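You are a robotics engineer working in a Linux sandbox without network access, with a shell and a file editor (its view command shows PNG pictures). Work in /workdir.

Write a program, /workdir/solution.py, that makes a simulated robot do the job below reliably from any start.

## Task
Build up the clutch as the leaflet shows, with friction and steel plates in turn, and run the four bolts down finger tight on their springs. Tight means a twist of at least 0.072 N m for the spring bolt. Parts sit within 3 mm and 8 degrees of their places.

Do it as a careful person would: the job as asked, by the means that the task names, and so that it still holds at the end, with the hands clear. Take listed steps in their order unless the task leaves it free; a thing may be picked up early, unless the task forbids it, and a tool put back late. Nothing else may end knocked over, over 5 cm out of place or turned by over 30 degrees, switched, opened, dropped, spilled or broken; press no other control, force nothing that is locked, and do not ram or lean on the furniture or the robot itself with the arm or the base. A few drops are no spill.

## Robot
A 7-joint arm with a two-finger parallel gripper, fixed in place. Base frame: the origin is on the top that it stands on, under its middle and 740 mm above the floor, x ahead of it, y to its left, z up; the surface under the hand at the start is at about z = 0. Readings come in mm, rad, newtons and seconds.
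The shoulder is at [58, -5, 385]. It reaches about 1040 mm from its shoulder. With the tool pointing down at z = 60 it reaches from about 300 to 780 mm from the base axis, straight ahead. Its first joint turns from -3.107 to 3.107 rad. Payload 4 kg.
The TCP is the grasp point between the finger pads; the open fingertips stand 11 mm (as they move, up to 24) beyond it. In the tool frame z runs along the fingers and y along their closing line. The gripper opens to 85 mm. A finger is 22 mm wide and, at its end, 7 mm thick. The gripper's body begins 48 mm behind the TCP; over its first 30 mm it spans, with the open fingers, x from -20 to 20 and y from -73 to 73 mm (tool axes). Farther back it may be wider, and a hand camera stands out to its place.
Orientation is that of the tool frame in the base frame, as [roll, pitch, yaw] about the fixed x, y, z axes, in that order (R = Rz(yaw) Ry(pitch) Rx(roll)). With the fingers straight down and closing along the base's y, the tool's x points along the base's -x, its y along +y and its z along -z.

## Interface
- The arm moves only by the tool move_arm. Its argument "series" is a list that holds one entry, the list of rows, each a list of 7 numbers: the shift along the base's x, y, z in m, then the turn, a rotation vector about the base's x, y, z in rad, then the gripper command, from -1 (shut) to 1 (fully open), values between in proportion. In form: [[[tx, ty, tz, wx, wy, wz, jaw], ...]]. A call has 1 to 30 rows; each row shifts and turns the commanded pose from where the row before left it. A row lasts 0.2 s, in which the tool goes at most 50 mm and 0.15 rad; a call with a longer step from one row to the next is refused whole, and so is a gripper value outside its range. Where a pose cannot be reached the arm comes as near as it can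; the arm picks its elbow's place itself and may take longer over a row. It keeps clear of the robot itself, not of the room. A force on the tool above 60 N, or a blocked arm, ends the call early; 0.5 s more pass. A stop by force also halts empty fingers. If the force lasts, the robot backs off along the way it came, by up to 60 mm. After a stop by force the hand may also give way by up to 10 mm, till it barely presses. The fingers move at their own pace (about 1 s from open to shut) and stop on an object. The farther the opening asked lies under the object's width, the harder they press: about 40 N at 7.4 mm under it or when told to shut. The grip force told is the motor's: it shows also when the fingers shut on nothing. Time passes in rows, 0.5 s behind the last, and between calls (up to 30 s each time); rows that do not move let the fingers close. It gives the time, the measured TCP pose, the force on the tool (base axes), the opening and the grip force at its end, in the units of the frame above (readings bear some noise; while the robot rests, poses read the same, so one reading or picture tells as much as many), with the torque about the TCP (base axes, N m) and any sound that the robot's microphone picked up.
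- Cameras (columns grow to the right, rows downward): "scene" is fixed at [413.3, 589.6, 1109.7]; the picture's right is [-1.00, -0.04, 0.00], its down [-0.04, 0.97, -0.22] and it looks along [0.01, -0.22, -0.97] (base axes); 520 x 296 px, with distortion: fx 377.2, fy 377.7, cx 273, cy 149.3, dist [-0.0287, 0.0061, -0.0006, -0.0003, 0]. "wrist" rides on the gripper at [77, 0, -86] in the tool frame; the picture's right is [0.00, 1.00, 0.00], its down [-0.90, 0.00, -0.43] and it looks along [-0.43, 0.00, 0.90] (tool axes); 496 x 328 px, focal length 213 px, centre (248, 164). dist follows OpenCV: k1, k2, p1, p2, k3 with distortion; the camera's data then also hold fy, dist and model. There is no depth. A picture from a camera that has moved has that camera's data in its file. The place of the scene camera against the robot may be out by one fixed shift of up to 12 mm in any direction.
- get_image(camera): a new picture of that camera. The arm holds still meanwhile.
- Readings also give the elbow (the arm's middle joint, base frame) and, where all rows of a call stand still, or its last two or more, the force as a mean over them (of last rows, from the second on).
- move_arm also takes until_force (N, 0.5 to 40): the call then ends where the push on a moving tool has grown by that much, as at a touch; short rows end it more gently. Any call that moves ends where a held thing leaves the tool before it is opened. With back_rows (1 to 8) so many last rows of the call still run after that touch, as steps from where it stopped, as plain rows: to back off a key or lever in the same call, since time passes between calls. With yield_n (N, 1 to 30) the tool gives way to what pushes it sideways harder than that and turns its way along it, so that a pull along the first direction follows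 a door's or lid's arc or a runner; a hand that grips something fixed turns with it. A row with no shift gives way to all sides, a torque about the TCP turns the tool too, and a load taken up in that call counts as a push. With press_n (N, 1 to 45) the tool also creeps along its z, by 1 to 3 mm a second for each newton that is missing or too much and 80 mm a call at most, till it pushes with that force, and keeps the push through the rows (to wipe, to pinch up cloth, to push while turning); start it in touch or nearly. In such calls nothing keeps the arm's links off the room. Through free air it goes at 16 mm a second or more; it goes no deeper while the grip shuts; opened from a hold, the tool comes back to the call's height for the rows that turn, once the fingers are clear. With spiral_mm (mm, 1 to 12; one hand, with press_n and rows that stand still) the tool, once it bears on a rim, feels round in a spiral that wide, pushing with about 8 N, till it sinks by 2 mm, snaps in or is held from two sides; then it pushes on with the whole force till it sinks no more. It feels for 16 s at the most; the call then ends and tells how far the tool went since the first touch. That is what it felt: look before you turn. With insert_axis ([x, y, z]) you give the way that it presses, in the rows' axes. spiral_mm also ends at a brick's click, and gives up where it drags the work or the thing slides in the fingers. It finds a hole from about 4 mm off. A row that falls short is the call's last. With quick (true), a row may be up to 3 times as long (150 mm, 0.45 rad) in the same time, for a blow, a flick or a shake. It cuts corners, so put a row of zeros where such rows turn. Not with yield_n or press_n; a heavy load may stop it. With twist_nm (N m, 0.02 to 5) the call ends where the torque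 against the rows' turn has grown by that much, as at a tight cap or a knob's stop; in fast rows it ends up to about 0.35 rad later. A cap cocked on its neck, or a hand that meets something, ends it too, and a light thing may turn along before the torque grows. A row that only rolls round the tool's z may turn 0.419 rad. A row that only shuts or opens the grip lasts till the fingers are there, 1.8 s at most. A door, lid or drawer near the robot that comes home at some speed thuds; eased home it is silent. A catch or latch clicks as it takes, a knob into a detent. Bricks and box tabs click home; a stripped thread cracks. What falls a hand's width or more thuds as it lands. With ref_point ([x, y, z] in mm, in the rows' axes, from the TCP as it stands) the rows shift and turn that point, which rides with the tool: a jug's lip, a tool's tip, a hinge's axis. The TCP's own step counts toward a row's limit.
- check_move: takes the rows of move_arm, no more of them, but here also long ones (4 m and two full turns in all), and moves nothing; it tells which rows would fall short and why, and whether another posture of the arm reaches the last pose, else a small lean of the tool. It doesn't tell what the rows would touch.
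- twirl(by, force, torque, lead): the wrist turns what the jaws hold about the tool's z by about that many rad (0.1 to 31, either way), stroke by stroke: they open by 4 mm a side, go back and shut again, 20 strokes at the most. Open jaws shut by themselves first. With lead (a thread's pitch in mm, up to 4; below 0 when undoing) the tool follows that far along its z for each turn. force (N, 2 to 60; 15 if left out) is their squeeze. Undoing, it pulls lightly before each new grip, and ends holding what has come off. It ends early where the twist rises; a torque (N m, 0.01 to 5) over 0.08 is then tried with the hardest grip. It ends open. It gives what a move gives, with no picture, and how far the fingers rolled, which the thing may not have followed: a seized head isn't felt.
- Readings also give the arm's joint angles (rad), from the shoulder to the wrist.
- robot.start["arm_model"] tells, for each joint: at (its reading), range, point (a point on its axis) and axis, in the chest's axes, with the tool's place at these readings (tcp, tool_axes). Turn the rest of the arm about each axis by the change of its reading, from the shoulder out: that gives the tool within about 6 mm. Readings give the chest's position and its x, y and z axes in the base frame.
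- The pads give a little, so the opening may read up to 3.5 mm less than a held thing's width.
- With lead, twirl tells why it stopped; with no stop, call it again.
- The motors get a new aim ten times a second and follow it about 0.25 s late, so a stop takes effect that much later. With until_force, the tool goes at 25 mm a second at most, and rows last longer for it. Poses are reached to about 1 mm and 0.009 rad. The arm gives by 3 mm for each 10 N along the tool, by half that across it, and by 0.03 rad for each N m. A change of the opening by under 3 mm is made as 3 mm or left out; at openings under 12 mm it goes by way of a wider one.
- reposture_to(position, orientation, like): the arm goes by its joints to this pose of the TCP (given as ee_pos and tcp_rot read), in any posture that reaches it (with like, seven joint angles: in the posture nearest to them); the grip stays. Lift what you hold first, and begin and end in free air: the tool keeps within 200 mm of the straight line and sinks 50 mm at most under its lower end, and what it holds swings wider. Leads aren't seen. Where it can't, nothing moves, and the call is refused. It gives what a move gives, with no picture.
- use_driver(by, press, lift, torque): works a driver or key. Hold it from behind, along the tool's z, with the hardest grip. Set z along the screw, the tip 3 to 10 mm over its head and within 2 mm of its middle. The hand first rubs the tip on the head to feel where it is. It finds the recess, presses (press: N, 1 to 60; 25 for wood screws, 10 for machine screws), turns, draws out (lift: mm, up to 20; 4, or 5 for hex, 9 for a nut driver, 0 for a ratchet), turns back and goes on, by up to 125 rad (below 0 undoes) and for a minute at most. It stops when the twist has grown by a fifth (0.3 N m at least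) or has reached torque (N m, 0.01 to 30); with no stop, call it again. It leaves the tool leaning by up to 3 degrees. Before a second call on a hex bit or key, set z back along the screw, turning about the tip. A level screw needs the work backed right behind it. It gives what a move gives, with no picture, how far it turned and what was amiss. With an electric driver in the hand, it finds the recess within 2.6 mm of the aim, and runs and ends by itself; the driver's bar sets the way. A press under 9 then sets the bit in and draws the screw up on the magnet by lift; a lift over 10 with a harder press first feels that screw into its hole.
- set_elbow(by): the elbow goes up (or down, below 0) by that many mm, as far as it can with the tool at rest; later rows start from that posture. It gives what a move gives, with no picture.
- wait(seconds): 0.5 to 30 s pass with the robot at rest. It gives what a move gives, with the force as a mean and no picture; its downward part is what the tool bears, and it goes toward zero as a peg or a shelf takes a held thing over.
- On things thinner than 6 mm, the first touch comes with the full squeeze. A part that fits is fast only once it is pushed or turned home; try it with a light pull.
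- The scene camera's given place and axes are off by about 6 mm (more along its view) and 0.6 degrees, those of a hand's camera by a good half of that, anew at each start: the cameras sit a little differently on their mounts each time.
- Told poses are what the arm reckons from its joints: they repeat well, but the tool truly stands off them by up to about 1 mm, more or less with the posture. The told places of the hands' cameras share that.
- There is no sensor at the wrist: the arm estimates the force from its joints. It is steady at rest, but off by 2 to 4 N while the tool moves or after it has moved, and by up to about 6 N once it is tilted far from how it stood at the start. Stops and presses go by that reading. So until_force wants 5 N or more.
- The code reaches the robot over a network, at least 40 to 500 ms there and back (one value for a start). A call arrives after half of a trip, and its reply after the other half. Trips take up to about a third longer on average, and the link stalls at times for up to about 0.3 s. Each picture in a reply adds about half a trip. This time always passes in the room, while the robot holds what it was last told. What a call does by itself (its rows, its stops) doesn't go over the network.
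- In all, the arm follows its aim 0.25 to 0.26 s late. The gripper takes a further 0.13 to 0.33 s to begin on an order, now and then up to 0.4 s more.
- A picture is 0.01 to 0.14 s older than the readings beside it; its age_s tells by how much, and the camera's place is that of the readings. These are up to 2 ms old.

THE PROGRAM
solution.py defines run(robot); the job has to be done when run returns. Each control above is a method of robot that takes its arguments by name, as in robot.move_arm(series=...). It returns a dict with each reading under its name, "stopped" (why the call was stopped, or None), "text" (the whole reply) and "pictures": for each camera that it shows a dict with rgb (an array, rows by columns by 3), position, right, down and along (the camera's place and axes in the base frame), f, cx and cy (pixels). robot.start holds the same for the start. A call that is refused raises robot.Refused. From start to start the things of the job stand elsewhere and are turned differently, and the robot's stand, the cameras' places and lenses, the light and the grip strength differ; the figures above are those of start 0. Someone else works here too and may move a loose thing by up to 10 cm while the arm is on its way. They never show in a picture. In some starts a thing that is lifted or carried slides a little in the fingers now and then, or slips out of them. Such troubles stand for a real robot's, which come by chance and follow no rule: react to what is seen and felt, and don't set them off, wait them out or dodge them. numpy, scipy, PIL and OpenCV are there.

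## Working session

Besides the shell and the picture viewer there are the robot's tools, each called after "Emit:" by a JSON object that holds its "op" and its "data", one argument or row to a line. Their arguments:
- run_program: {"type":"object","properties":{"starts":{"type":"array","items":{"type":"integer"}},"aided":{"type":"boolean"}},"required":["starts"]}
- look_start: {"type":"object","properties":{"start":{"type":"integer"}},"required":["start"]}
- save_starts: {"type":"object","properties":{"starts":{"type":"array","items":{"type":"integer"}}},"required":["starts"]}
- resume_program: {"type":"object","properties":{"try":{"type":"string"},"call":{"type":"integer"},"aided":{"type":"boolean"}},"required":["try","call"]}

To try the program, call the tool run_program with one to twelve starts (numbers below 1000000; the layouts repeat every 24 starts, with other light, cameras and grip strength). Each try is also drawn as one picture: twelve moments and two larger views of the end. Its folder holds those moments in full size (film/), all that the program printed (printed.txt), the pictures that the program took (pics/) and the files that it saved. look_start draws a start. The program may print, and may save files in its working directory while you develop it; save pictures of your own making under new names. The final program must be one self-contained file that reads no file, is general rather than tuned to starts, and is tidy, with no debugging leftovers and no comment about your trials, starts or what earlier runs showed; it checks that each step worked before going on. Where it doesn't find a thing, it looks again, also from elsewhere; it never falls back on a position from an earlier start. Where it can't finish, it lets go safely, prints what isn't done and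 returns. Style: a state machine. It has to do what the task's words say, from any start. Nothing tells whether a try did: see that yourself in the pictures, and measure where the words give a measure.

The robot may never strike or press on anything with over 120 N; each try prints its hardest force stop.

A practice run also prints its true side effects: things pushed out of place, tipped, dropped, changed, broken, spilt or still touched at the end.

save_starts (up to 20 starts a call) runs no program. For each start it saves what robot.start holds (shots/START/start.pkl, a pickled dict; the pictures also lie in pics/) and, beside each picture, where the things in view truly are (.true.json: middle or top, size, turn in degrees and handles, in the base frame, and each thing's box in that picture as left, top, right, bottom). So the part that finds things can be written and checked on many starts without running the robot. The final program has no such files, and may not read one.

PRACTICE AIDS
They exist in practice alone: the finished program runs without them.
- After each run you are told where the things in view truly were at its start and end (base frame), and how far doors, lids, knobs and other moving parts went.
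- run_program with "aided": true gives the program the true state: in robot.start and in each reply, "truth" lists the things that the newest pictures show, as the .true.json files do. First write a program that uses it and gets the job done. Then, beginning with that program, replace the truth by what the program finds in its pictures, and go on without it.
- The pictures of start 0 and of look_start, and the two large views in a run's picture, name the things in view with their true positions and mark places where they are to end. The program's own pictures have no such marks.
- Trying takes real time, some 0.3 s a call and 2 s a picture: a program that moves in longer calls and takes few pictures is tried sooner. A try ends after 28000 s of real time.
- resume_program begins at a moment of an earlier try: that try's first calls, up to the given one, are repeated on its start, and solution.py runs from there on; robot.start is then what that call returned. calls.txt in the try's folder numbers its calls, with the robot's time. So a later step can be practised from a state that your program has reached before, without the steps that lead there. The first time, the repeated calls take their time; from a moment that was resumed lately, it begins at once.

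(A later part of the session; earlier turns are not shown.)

```bash
cd /workdir && cat lib.py
```

```text
import glob,pickle,json,time
for _f in sorted(glob.glob('/workdir/src/*.py')): exec(compile(open(_f).read(),_f,'exec'))
from util import mont
def start(s): return pickle.load(open(f'/workdir/shots/{s}/start.pkl','rb'))
def show(pic,pts=None,sc=2,box=None,mask=False,col=(0,255,0)):
    im=pic.rgb.copy()
    if mask: im[...,0]+=60*(1-pic.free)
    im=cv2.resize(np.clip(im,0,255).astype(np.uint8)[...,::-1],None,fx=sc,fy=sc,interpolation=cv2.INTER_CUBIC)
    if pts is not None:
        uv=(pic.project(pts)+.5)*sc-.5
        for u,v in uv:
            if 0<=u<im.shape[1]-1 and 0<=v<im.shape[0]-1: im[int(round(v)),int(round(u))]=col; im[int(round(v)),int(round(u))+(sc>1)-(u>im.shape[1]-3)]=col
        if box:
            m=np.median(uv,0).astype(int); im=cv2.getRectSubPix(im,(2*box,2*box),(float(m[0]),float(m[1])))
    return im
def lab(im,t): cv2.putText(im,str(t),(3,14),0,.45,(0,255,255),1); return im
def loadlog(d,mount=None,keep=lambda l:True):
    L=pickle.load(open(d+'/log.pkl','rb')); fs=sorted(glob.glob(d+'/pics/*_wrist.png'),key=lambda f:int(f.split('/')[-1].split('_')[0]))[-len(L):]
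    cal=[l['basket'] for l in L if 'basket' in l]
    out=[]
    for l,f in zip(L,fs):
        if not keep(l): continue
        data=dict(l['data'],rgb=cv2.imread(f)[...,::-1].copy())
        m=mount or (Pose(*cal[-1][2:]) if cal else Pose(*l['mount']))
        p=Picture(data,m,Pose(*l['tool']),l['opening'],L[-1]['mat']); p.log=l; p.file=f; out.append(p)
    return out,(Pose(*cal[-1][:2]) if cal else None)
np.set_printoptions(suppress=True,linewidth=200)
def loadcal(run):
    P,b=loadlog(run); C=[p for p in P if p.log['tag'] in ('top','cal')][-8:]
    b,sh,m=calibrate(C,b,NO_SHIFT)
    for p in P: p.camera=p.told@m
    return P,b,m
import os
def rundir(s): return sorted(d for d in glob.glob(f'/workdir/runs/*_start{s}') if os.path.basename(d)[:3] in ('009','010','011'))[-1]
def dataset(s):
    P,b=loadlog(rundir(s)); 
    T=[]
    for p in P:
        for t in p.log['truth'] or []:
            if all(t['name']!=u['name'] or flat_distance(t['centre'],u['centre'])>5 for u in T): T.append(t)
    return P,b,T
def ortho(p,pose,hx,hy,z,res):
    x,y=np.meshgrid(np.arange(-hx,hx+1e-6,res),np.arange(hy,-hy-1e-6,-res))
    uv=p.project(pose(np.stack([x,y,0*x+z],-1))).astype(np.float32)
    im=np.clip(cv2.remap(p.rgb,uv,None,cv2.INTER_CUBIC),0,255).astype(np.uint8)[...,::-1].copy()
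    return im
def ticks(im,hx,hy,res,step):
    for v in np.arange(-(hx//step)*step,hx,step): cv2.line(im,(int((v+hx)/res),0),(int((v+hx)/res),8),(0,255,0)); cv2.putText(im,'%d'%v,(int((v+hx)/res)-8,20),0,.35,(0,255,0))
    for v in np.arange(-(hy//step)*step,hy,step): cv2.line(im,(0,int((hy-v)/res)),(8,int((hy-v)/res)),(0,255,0)); cv2.putText(im,'%d'%v,(10,int((hy-v)/res)+4),0,.35,(0,255,0))
    return im
def measure(pics,make,par,free,reaches=(3,2,1.5,1,1),shift=.7):
    par=dict(par); off=np.zeros((len(pics),3))
    for reach in reaches:
        o=make(par); obs=[]
        for p,d in zip(pics,off):
            X=o.points+d; seen=p.sees(X); n,of,v=p.find_edges(X,o.tangents,reach); obs.append((seen&v,p.project(X)+n*of[:,None],n))
        def res(x):
            o=make(dict(par,**dict(zip(free,x)))); D=x[len(free):].reshape(-1,3)
            return np.concatenate([((p.project(o.points+d)-uv)*n).sum(1)[ok] for p,d,(ok,uv,n) in zip(pics,D,obs)]+[D.ravel()*shift*4])
        r=optimize.least_squares(res,np.r_[[par[k] for k in free],off.ravel()],loss='cauchy',f_scale=.4,max_nfev=12); par.update(zip(free,r.x)); off=r.x[len(free):].reshape(-1,3)
    print({k:round(float(par[k]),2) for k in free},'med',np.median(abs(r.fun)).round(2))
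    return par,off
exec(open('/workdir/known.py').read())
def dataset(s):
    k=KNOWN[s]; m=Pose(vec(*k['m'][:3]),rot(k['m'][3:])); P,_=loadlog(rundir(s),m); b=level(*k['b'][:2],0,k['b'][2])
    T=[]
    for p in P:
        for t in p.log['truth'] or []:
            if all(t['name']!=u['name'] or flat_distance(t['centre'],u['centre'])>5 for u in T): T.append(t)
    return P,b,T
def leaf(s): k=KNOWN[s]; return level(*k['lf'][:2],2,k['lf'][2])
def close(s,run='014',name=None):
    P,b=loadlog(f'/workdir/runs/{run}_start{s}',keep=lambda l:name is None or l['tag'][0]==name); L=pickle.load(open(f'/workdir/runs/{run}_start{s}/log.pkl','rb')); more=[l['more'] for l in L if 'more' in l][0]
    B=Bench(24); B.basket=b; B.leaflet=Pose(*more[:2]); B.block=Pose(*more[2:]); B.overview=[p for p in P if p.log['tag']=='cal']
    G={}
    for p in P:
        if isinstance(p.log['tag'],tuple): G.setdefault(str(p.log['tag']),[]).append(p)
    T=[]
    for p in P:
        for t in p.log['truth'] or []:
            if all(t['name']!=u['name'] or flat_distance(t['centre'],u['centre'])>5 for u in T): T.append(t)
    T+=[t for t in [dict(name=n,centre=c,yaw=y,tilt=t) for n,c,y,t in KNOWN[s]['T']] if all(t['name']!=u['name'] or flat_distance(t['centre'],u['centre'])>5 for u in T)]
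    out=[]
    for Q in G.values():
        kind=[k for k in KINDS if k.name==Q[0].log['tag'][0]][0]; c=vec(*Q[0].log['tag'][1])
        t=[t for t in T if flat_distance(t['centre'],c)<15 and t['name'].split()[-1]==kind.name.split()[-1]]
        out.append((kind,c,Q,t[0] if t else None))
    return B,out
def crop(p,c,half=35,sc=3):
    im=cv2.getRectSubPix(p.rgb[...,::-1].astype(np.uint8).copy(),(2*half,2*half),tuple(map(float,p.project(c))))
    return cv2.resize(im,None,fx=sc,fy=sc,interpolation=cv2.INTER_CUBIC)
def pics(run,s,idx):
    d=f'/workdir/runs/{run}_start{s}'; L=pickle.load(open(d+'/log.pkl','rb')); fs=sorted(glob.glob(d+'/pics/*_wrist.png'),key=lambda f:int(f.split('/')[-1].split('_')[0]))[-len(L):]
    out=[]
    for i in idx:
        l=L[i]; p=Picture(dict(l['data'],rgb=cv2.imread(fs[i])[...,::-1].copy()),Pose(*L[-1]['mount']),Pose(*l['tool']),l['opening'],L[-1]['mat']); p.log=l; p.i=i; out.append(p)
    return out
def sheet(P,name='a',cols=3,sc=1):
    ims=[lab(show(p,sc=sc),'%s %s'%(p.i,p.log['tag'])) for p in P]
    while len(ims)%cols: ims.append(ims[0]*0)
    cv2.imwrite(f'/workdir/v/{name}.png',np.vstack([np.hstack(ims[k:k+cols]) for k in range(0,len(ims),cols)]))
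def state(run,s,call):
    C=pickle.load(open(f'/workdir/runs/{run}_start{s}/ck.pkl','rb')); c=C[max(k for k in C if k<=call)]
    B=Bench(24); B.basket,B.leaflet,B.block,_=[Pose(*x) for x in c['fix']]
    B.parts=[Part([k for k in KINDS if k.name==n][0],Pose(p,R),*m) for n,p,R,*m in c['parts']]; return B
def logof(run,s): return pickle.load(open(f'/workdir/runs/{run}_start{s}/log.pkl','rb'))
def note(*a): pass
class Fake0:
    class Refused(Exception): pass
    def __init__(s,st): s.start=st
def setr(arm,l):
    arm.reading=dict(ee_pos=l['tool'][0],tcp_rot=Rotation.from_matrix(l['tool'][1]).as_euler('xyz'),grip_width=l['opening'],stopped=None); arm.reading['joint angles']=l['q']
def mkjob(run,s,i):
    L=logof(run,s); B=state(run,s,L[i]['call']); C=pickle.load(open(f'/workdir/runs/{run}_start{s}/ck.pkl','rb')); c=C[max(k for k in C if k<=L[i]['call'])]
    job=Job(Fake0(c['model'])); job.bench.__dict__.update(B.__dict__); B=job.bench; B.rests=c.get('rests',[]); job.eyes.mount=Pose(*c['fix'][3]); job.eyes.mat=c['mat']
    B.overview=[Picture(dict(rgb=rgb,position=p,right=R[:,0],down=R[:,1],along=R[:,2],f=f[0],cx=cc[0],cy=cc[1]),Pose(*c['fix'][3]),Pose(tp,tR),o,c['mat']) for rgb,p,R,f,cc,tp,tR,o in pickle.load(open(f'/workdir/runs/{run}_start{s}/ov.pkl','rb'))]
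    setr(job.arm,L[i]); return job,L
```

```bash
cd /workdir && cat src/a_base.py src/b_arm.py
```

```text
"""Builds up the clutch: seven plates, pressure plate, bearing, pin, springs and bolts.

The hand camera is calibrated on the clutch basket, every part is found by fitting its known
shape to pictures, and a state machine takes each part through find, pick, fit and check.
Lengths are in mm and angles in rad, in the robot's base frame unless said otherwise.
"""
import contextlib
import functools
import itertools
from dataclasses import dataclass, field, replace

import cv2
import numpy as np
from scipy import linalg, ndimage, optimize
from scipy.spatial.transform import Rotation

PI = np.pi
UP = np.array([0.0, 0.0, 1.0])
TURNS = np.arange(24) * PI / 12


class Trouble(Exception):
    """A step did not work; the state machine recovers and tries again."""


class NoWay(Trouble):
    """The arm cannot get there."""


class Dropped(Trouble):
    """The held part has left the fingers."""


# ---------------------------------------------------------------------------------------------
# Geometry
# ---------------------------------------------------------------------------------------------

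def vec(*values):
    return np.array(values, float)


def unit(v):
    return v / (np.linalg.norm(v, axis=-1, keepdims=True) + 1e-12)


def wrap(angle, period=2 * PI):
    return (angle + period / 2) % period - period / 2


def heading(angle):
    return np.stack([np.cos(angle), np.sin(angle), np.zeros_like(angle, float)], -1)


def bearing_of(v):
    return np.arctan2(v[..., 1], v[..., 0])


def flat_distance(a, b):
    return np.linalg.norm((np.asarray(a)[..., :2] - np.asarray(b)[..., :2]), axis=-1)


def rot(rotvec):
    return Rotation.from_rotvec(rotvec).as_matrix()


def rotvec_of(matrix):
    return Rotation.from_matrix(matrix).as_rotvec()


def rot_z(angle):
    c, s = np.cos(angle), np.sin(angle)
    return np.array([[c, -s, 0], [s, c, 0], [0, 0, 1.0]])


def rot_y(angle):
    c, s = np.cos(angle), np.sin(angle)
    return np.array([[c, 0, s], [0, 1.0, 0], [-s, 0, c]])


def swing(a, b):
    """The shortest rotation that takes direction a to direction b."""
    axis = np.cross(a, b)
    if np.linalg.norm(axis) < 1e-9:
        return np.eye(3) if a @ b > 0 else rot(PI * unit(np.cross(a, [0.6, 0.8, 0.1])))
    return rot(unit(axis) * np.arctan2(np.linalg.norm(axis), a @ b))


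def angle_between(a, b):
    """The angle of the rotation that takes one orientation to the other."""
    return float(np.arccos(np.clip((np.sum(a * b) - 1) / 2, -1, 1)))


def tool_down(yaw):
    """Fingers straight down, with the hand camera looking toward the bearing yaw."""
    return rot_z(yaw) @ np.diag([-1.0, 1.0, -1.0])


@dataclass
class Pose:
    p: np.ndarray
    R: np.ndarray = field(default_factory=lambda: np.eye(3))

    def __call__(self, points):
        return np.asarray(points, float) @ self.R.T + self.p

    def __matmul__(self, other):
        return Pose(self(other.p), self.R @ other.R)

    def local(self, points):
        return (np.asarray(points, float) - self.p) @ self.R

    def shifted(self, by):
        return Pose(self.p + by, self.R)

    def nudged(self, by):
        """Shifted by the first three numbers and turned in place by the last three."""
        return Pose(self.p + by[:3], rot(by[3:6]) @ self.R)

    def offset_from(self, other):
        return np.r_[self.p - other.p, rotvec_of(self.R @ other.R.T)]

    def turned(self, angle):
        """Turned about its own z."""
        return Pose(self.p, self.R @ rot_z(angle))

    @property
    def inverse(self):
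        return Pose(-self.R.T @ self.p, self.R.T)

    @property
    def axis(self):
        return self.R[:, 2]

    @property
    def tilt(self):
        return float(np.arccos(np.clip(self.R[2, 2], -1, 1)))

    @property
    def yaw(self):
        return float(np.arctan2(self.R[1, 0] - self.R[0, 1], self.R[0, 0] + self.R[1, 1]))


def level(x, y, z=0.0, yaw=0.0):
    return Pose(vec(x, y, z), rot_z(yaw))


@dataclass
class Box:
    pose: Pose
    half: tuple

    def distance(self, points):
        d = np.abs(self.pose.local(points)) - self.half
        return np.linalg.norm(np.maximum(d, 0), axis=-1) + np.minimum(d.max(-1), 0)

    def pieces(self):
        return [self.pose(np.array(list(itertools.product((-1, 1), repeat=3))) * self.half)]


@dataclass
class Tube:
    """A cylinder about its pose's z, from low to high, hollow if it has a bore."""
    pose: Pose
    radius: float
    low: float
    high: float
    bore: float = -1e3

    def distance(self, points):
        q = self.pose.local(points)
        r = np.hypot(q[..., 0], q[..., 1])
        a = np.maximum(r - self.radius, self.bore - r)
        b = np.maximum(q[..., 2] - self.high, self.low - q[..., 2])
        return np.hypot(np.maximum(a, 0), np.maximum(b, 0)) + np.minimum(np.maximum(a, b), 0)

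    def pieces(self):
        """The corner points of convex pieces that make it up."""
        turn = heading(np.arange(25) * PI / 12)
        rings = self.pose([r * turn + z * UP for r in (self.radius, max(self.bore, 0))
                           for z in (self.low, self.high)])
        if self.bore < 0:
            return [rings[:2, :24].reshape(-1, 3)]
        return [rings[:, k:k + 2].reshape(-1, 3) for k in range(24)]


@dataclass
class Shrunk:
    solid: object
    by: float

    def distance(self, points):
        return self.solid.distance(points) + self.by


class Clutter:
    """Low things of no known shape: the marked cells of a level grid, up to a height."""

    def __init__(self, corner, cell, marked, height):
        self.corner, self.cell, self.height = corner, cell, height
        self.gap = cell * (ndimage.distance_transform_edt(~marked) - 0.5 if marked.any()
                           else np.full(marked.shape, 1e3))

    def distance(self, points):
        cells = np.moveaxis((points[..., 1::-1] - self.corner[1::-1]) / self.cell, -1, 0)
        aside = ndimage.map_coordinates(self.gap, cells, order=1, cval=1e3)
        above = points[..., 2] - self.height
        return np.where(above > 0, np.hypot(np.maximum(aside, 0), above), aside)


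def clearance(solids, points, radii=0.0, table=True):
    """The least gap between balls and the solids, taken over the points' last axis."""
    gap = points[..., 2] if table else np.full(points.shape[:-1], 1e3)
    for solid in solids:
        gap = np.minimum(gap, solid.distance(points))
    return (gap - radii).min(-1)


# ---------------------------------------------------------------------------------------------
# The arm and its hand
# ---------------------------------------------------------------------------------------------

SHOULDER = vec(60, 0, 385)
UPPER_ARM, FOREARM, WRIST = 420.8, 314.3, 309.5
JOINT_LOW = vec(-2.9, -2.1, -2.9, 0.28, -2.75, -1.88, -2.8)
JOINT_HIGH = vec(2.9, 2.1, 2.9, 2.42, 2.75, 1.88, 2.8)
STEP_MM, STEP_RAD = 1.0, np.radians(0.5)          # the arm takes its orders in these steps
STAND = [Box(level(15, 47, 82), (108, 176, 22)), Tube(level(15, 0), 112, 0, 70),
         Tube(level(60, 0), 50, 0, 300), Tube(level(-55, 172), 28, 0, 1200)]
BODY_BALLS = np.array(
    [(0, 0, -72, 33), (0, 0, -105, 42), (0, 0, -140, 44), (0, 0, -180, 44), (0, 0, -225, 46),
     (0, 0, -270, 48), (0, 0, -310, 54), (79, 0, -102, 23), (52, 0, -122, 18),
     (-42, 0, -95, 20), (-42, 0, -120, 20), (52, -28, -152, 28), (52, 28, -152, 28)], float)


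def finger_reach(opening):
    """How far the fingertips stand beyond the TCP."""
    return float(np.interp(opening, [12, 25, 42, 64, 85], [24.2, 23.9, 22.1, 17.8, 11.0]))


@functools.lru_cache(maxsize=64)
def finger_points(opening):
    """Points on the skin of both fingers, in the tool frame."""
    tip = finger_reach(opening)
    return np.array([(x, side * (opening / 2 + y * np.interp(back, [9, 12, 38], [7, 10.5, 14])), tip - back)
                     for back in (0, 3, 6, 9, 12, 16, 20, 26, 32, 38) for x in np.linspace(-11, 11, 7)
                     for y in (0, 0.5, 1) for side in (-1, 1)])


def hand_balls(opening):
    """Balls (x, y, z, radius) that cover the hand behind the finger pads."""
    root, half = finger_reach(opening) - 38, opening / 2
    links = [(x, side * y, z, 10) for x in (-8, 8) for side in (-1, 1) for y, z in
             ((half + 9, root - 4), (half + 21, root - 2), (half / 2 + 12, root - 22),
              (half / 2 + 34, root - 18), (half / 2 + 43, -50), (half / 3 + 30, -62))]
    return np.vstack([links, BODY_BALLS])


def posture(pose, swivel=0.0):
    """Both sets of joint angles that reach a pose with the elbow swung aside by swivel."""
    line = pose.p - WRIST * pose.axis - SHOULDER
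    span = np.linalg.norm(line)
    if not 200 < span < UPPER_ARM + FOREARM - 1:
        return []
    along = line / span
    above = unit(UP - along * along[2])
    side = vec(along[1], -along[0], 0) / np.hypot(along[0], along[1])
    foot = (span ** 2 + UPPER_ARM ** 2 - FOREARM ** 2) / (2 * span)
    elbow = foot * along + np.sqrt(UPPER_ARM ** 2 - foot ** 2) * (
        np.cos(swivel) * above + np.sin(swivel) * side)
    q1, q2 = np.arctan2(elbow[1], elbow[0]), np.arccos(elbow[2] / UPPER_ARM)
    frame = rot_z(q1) @ rot_y(q2)
    fore = (line - elbow) @ frame / FOREARM
    q3, q4 = -np.arctan2(fore[1], fore[0]), np.arccos(np.clip(fore[2], -1, 1))
    m = (frame @ rot_z(-q3) @ rot_y(q4)).T @ pose.R
    q5, q6 = -np.arctan2(m[1, 2], m[0, 2]), np.arccos(np.clip(m[2, 2], -1, 1))
    q7 = PI - np.arctan2(m[2, 1], -m[2, 0])
    return [wrap(vec(q1, q2, q3, q4, q5, q6, q7)),
            wrap(vec(q1, q2, q3, q4, q5 + PI, -q6, q7 + PI))]


def postures(pose):
    """Usable joint angles for a pose, each with a cost for how awkward it is, best first."""
    found = []
    for swivel in (0.0, -0.35, 0.35, -0.7, 0.7):
        for q in posture(pose, swivel):
            room = np.minimum(q - JOINT_LOW, JOINT_HIGH - q)
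            if room.min() > 0:
                cost = (abs(swivel) + 0.1 * abs(q[4]) + 2 * max(0, 0.25 - abs(q[5]))
                        + 1.5 * np.maximum(0, vec(0.2, 0.2, 0.2, 0.12, 0.6, 0.2, 0.6) - room).sum())
                found.append((cost, q))
    return sorted(found, key=lambda item: item[0])


class Arm:
    """Moves the hand, keeps the latest readings and plans paths round known solids."""

    def __init__(self, robot, solids):
        self.robot, self.solids = robot, solids
        self.reading = robot.start
        self.jaw = min(1.0, self.opening / 42.5 - 1)
        self.load = None                     # balls that cover the held part, in the tool frame
        model = robot.start["arm_model"]
        chest = Pose(vec(*robot.start["chest position"]), np.array(robot.start["chest axes"]).T)
        self.rest = vec(*model["at"])
        self.pivots = chest(model["point"])
        self.axes = unit(np.array(model["axis"]) @ chest.R.T)
        self.rest_pose = self.pose

    @property
    def pose(self):
        return Pose(vec(*self.reading["ee_pos"]),
                    Rotation.from_euler("xyz", self.reading["tcp_rot"]).as_matrix())

    @property
    def joints(self):
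        return vec(*self.reading["joint angles"])

    @property
    def opening(self):
        return float(self.reading["grip_width"])

    @property
    def force(self):
        return vec(*self.reading["contact_force"])

    @property
    def stopped(self):
        return self.reading["stopped"] or ""

    def call(self, control, **arguments):
        try:
            self.reading = getattr(self.robot, control)(**arguments)
        except self.robot.Refused as refusal:
            raise NoWay(f"{control} was refused: {refusal}") from refusal
        if "held thing left" in self.stopped:
            self.reading = {**self.reading, "stopped": None}
            if self.load is not None:
                self.load = None
                raise Dropped("the part slipped out of the fingers")
        return self.reading

    # -- planning

    def forward(self, joints):
        """TCP places, tool axes, elbows and wrists for rows of joint angles."""
        R, t, marks = np.eye(3), np.zeros(3), []
        for k, (pivot, axis) in enumerate(zip(self.pivots, self.axes)):
            marks.append(R @ pivot + t)
            R = R @ rot(np.outer(joints[:, k] - self.rest[k], axis))
            t = marks[-1] - R @ pivot
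        return R @ self.rest_pose.p + t, R @ self.rest_pose.R, marks[3], marks[5]

    def refine(self, q, pose):
        """Moves joint angles of the ideal arm onto the real one's for the same pose."""
        for _ in range(4):
            p, R, _, _ = self.forward(np.vstack([q, q + 1e-4 * np.eye(7)]))
            miss = np.hstack([p - pose.p, 300 * rotvec_of(R @ pose.R.T)])
            slope = (miss[1:] - miss[0]).T / 1e-4
            q = q - slope.T @ np.linalg.solve(slope @ slope.T + 100 * np.eye(6), miss[0])
        return q

    def link_gap(self, joints, solids):
        _, _, elbow, wrist = self.forward(np.atleast_2d(joints))
        share = np.linspace(0, 1, 8)[:, None, None]
        balls = np.concatenate([elbow + share[:6] * (SHOULDER - elbow),
                                elbow + share * (wrist - elbow)])
        return clearance(solids, balls.reshape(-1, 3), 52.0)

    def hand_gaps(self, p, R, solids, opening=None):
        """The gaps between the hand with its load and the solids, at rows of tool poses."""
        opening = self.opening if opening is None else opening
        tip, half = finger_reach(opening), opening / 2
        balls = [hand_balls(opening),
                 [(0, side * (half + 4), tip - back, 13) for side in (-1, 1) for back in (9, 25)]]
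        balls = np.vstack(balls + ([] if self.load is None else [self.load]))
        return clearance(solids, p[:, None] + np.einsum("nij,kj->nki", R, balls[:, :3]), balls[:, 3])

    def way_is_clear(self, marks, solids):
        """Whether straight ways through joint angles keep a gap, which may shrink toward the ends."""
        path = np.vstack([np.linspace(a, b, 3 + int(np.abs(b - a).max() / 0.03))
                          for a, b in zip(marks, marks[1:])])
        p, R, _, _ = self.forward(path)
        gaps = self.hand_gaps(p, R, solids)
        needed = np.full(len(path), 24.0)
        for end in (0, -1):
            least = min(gaps[end] - 3, gaps[end] / 2 + 1)
            least = np.minimum(least + 0.5 * np.linalg.norm(p - p[end], axis=1), max(least, 3))
            needed = np.minimum(needed, least + 0.15 * flat_distance(p, p[end]))
        links = min(18, self.link_gap(path[[0, -1]], solids) - 3)
        return (gaps > needed).all() and self.link_gap(path, solids) > links

    def choose(self, pose, solids, near):
        """The cost and joint angles of the best posture for a pose, or None."""
        ranked = sorted(((cost + 0.12 * np.abs(q - near).max(), q) for cost, q in postures(pose)),
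                        key=lambda item: item[0])
        return next(((cost, q) for cost, q in ranked if self.link_gap(q, solids) > 12), None)

    def raised(self, pose, height, solids, near):
        """Joint angles for a pose above the given one, drawn in or out to be in reach."""
        outward = unit((pose.p - SHOULDER) * [1, 1, 0])
        for shift in (0, -50, 50, -100, 100, -180):
            via = pose.shifted(UP * max(0, height - pose.p[2]) + shift * outward)
            for q in sorted((q for _, q in postures(via)), key=lambda q: np.abs(q - near).sum()):
                if self.link_gap(q, solids) > 12:
                    return self.refine(q, via)
        return None

    def routes(self, pose, goal, solids):
        """Lists of joint angles that lead to a pose, the lower and more direct ones first."""
        yield [goal]
        for height in (110, 150, 200, 260, 340, 420):
            first = self.raised(self.pose, height, solids, self.joints)
            last = self.raised(pose, height, solids, goal)
            if first is not None and last is not None:
                yield from ([last, goal], [first, goal], [first, last, goal])
                middle = (first + last) / 2
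                p, R, _, _ = self.forward(middle[None])
                between = self.raised(Pose(p[0], R[0]), height, solids, middle)
                if between is not None:
                    yield [first, between, last, goal]

    # -- moving

    def travel(self, pose):
        """Goes to a pose in free air by the joints, clear of all that is known."""
        solids = self.solids()
        best = self.choose(pose, solids, self.joints)
        if best is None:
            raise NoWay("a pose is out of reach")
        goal = self.refine(best[1], pose)
        for route in self.routes(pose, goal, solids):
            marks = [self.joints] + route
            if self.way_is_clear(marks, solids) and all(
                    self.follow(a, b, pose if b is goal else None) for a, b in zip(marks, marks[1:])):
                return
        raise NoWay("no clear way to a pose")

    def follow(self, start, end, pose):
        """Runs the joints from start to end, in pieces that keep the tool near a straight line.

        Tells whether the arm could do that.
        """
        p, R, _, _ = self.forward(np.linspace(start, end, 9))
        chord, middle = np.linspace(p[0], p[-1], 9), (start + end) / 2
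        if (np.linalg.norm(p - chord, axis=1).max() > 150
                or p[:, 2].min() < min(p[0, 2], p[-1, 2]) - 35):
            return self.follow(start, middle, None) and self.follow(middle, end, pose)
        if np.abs(self.joints - start).max() > 0.25:
            return self.trace(start, end, pose)
        goal = pose or Pose(p[-1], R[-1])
        try:
            self.call("reposture_to", position=goal.p.tolist(), like=end.tolist(),
                      orientation=Rotation.from_matrix(goal.R).as_euler("xyz").tolist())
        except NoWay:
            return self.trace(start, end, pose)
        if self.stopped or np.linalg.norm(self.pose.p - goal.p) > 15:
            raise Trouble(f"the arm did not arrive: {self.stopped}")
        return True

    def trace(self, start, end, pose):
        """Takes the tool by rows along the way that it would go with the joints; tells if it could."""
        p, R, _, _ = self.forward(np.linspace(start, end, 300))
        rows, last = [], self.pose
        for k, via in enumerate(map(Pose, p, R)):
            step = via.offset_from(last)
            if np.linalg.norm(step[:3]) > 36 or np.linalg.norm(step[3:]) > 0.11 or k == len(p) - 1:
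                rows, last = rows + [[*(step[:3] / 1000), *step[3:], self.jaw]], via
        for first in range(0, len(rows), 30):
            if self.robot.check_move(series=[rows[first:first + 30]]).get("would fall short"):
                return False
            self.call("move_arm", series=[rows[first:first + 30]])
            if self.stopped:
                raise Trouble(f"a move was stopped: {self.stopped}")
        if np.linalg.norm(self.pose.p - last.p) > 15:
            return False
        self.line(pose or last)
        return True

    def rows_to(self, pose, pace):
        """Rows of whole steps along the straight line to a pose, pace mm each at most."""
        shift, turn = pose.p - self.pose.p, rotvec_of(pose.R @ self.pose.R.T)
        count = int(np.ceil(max(1, np.linalg.norm(shift) / pace, np.linalg.norm(turn) / 0.13)))
        steps = np.r_[[STEP_MM] * 3, [STEP_RAD] * 3]
        marks = np.round(np.outer(np.arange(count + 1) / count, np.r_[shift, turn]) / steps) * steps
        return [[*(row[:3] / 1000), *row[3:], self.jaw] for row in np.diff(marks, axis=0)]

    def line(self, pose, pace=35.0, touch=None):
        """Goes straight to a pose. With touch it stops at that force and tells if it did."""
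        extra = {} if touch is None else {"until_force": touch}
        for _ in range(3):
            rows = self.rows_to(pose, pace)
            self.call("move_arm", series=[rows[:30]], **extra)
            if self.stopped and touch is None:
                raise Trouble(f"a move was stopped: {self.stopped}")
            if self.stopped or np.linalg.norm(self.pose.p - pose.p) < 8:
                return bool(self.stopped)
        raise Trouble("a move fell short")

    def settle(self, pose, pace=35.0):
        """Goes straight to a pose and trims the last step off the error."""
        for _ in range(3):
            self.call("move_arm", series=[self.rows_to(pose, pace) + self.still(1)])
            if self.stopped:
                raise Trouble(f"a move was stopped: {self.stopped}")
            if (np.abs(self.pose.p - pose.p).max() < 0.7 * STEP_MM
                    and np.abs(rotvec_of(pose.R @ self.pose.R.T)).max() < 0.8 * STEP_RAD):
                return
        if np.linalg.norm(self.pose.p - pose.p) > 4:
            raise Trouble("a move fell short")

    def lower(self, pose, force):
        """Goes down to a pose, or till a touch is felt twice at one height; returns how far short."""
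        short = np.inf
        while self.line(pose, 5, touch=force):
            before, short = short, self.pose.p[2] - pose.p[2]
            if short < 1.5 or before - short < 1.5:
                break
        return self.pose.p[2] - pose.p[2]

    def lift(self, height):
        self.line(self.pose.shifted(UP * height))

    def still(self, count):
        return [[0, 0, 0, 0, 0, 0, self.jaw]] * count

    def set_jaws(self, opening):
        self.jaw = float(np.clip(opening / 42.5 - 1, -1, 1))
        self.call("move_arm", series=[self.still(1)])

    def open_wide(self):
        """Opens the jaws fully, first rising as far as that needs."""
        if self.opening < 80:
            places = self.pose.p + np.outer(np.arange(0, 120, 10), UP)
            gaps = self.hand_gaps(places, np.array([self.pose.R] * len(places)), self.solids(), 85.0)
            if gaps[0] <= 0:
                self.line(Pose(places[(gaps > 0).argmax()], self.pose.R))
            self.set_jaws(85)
```

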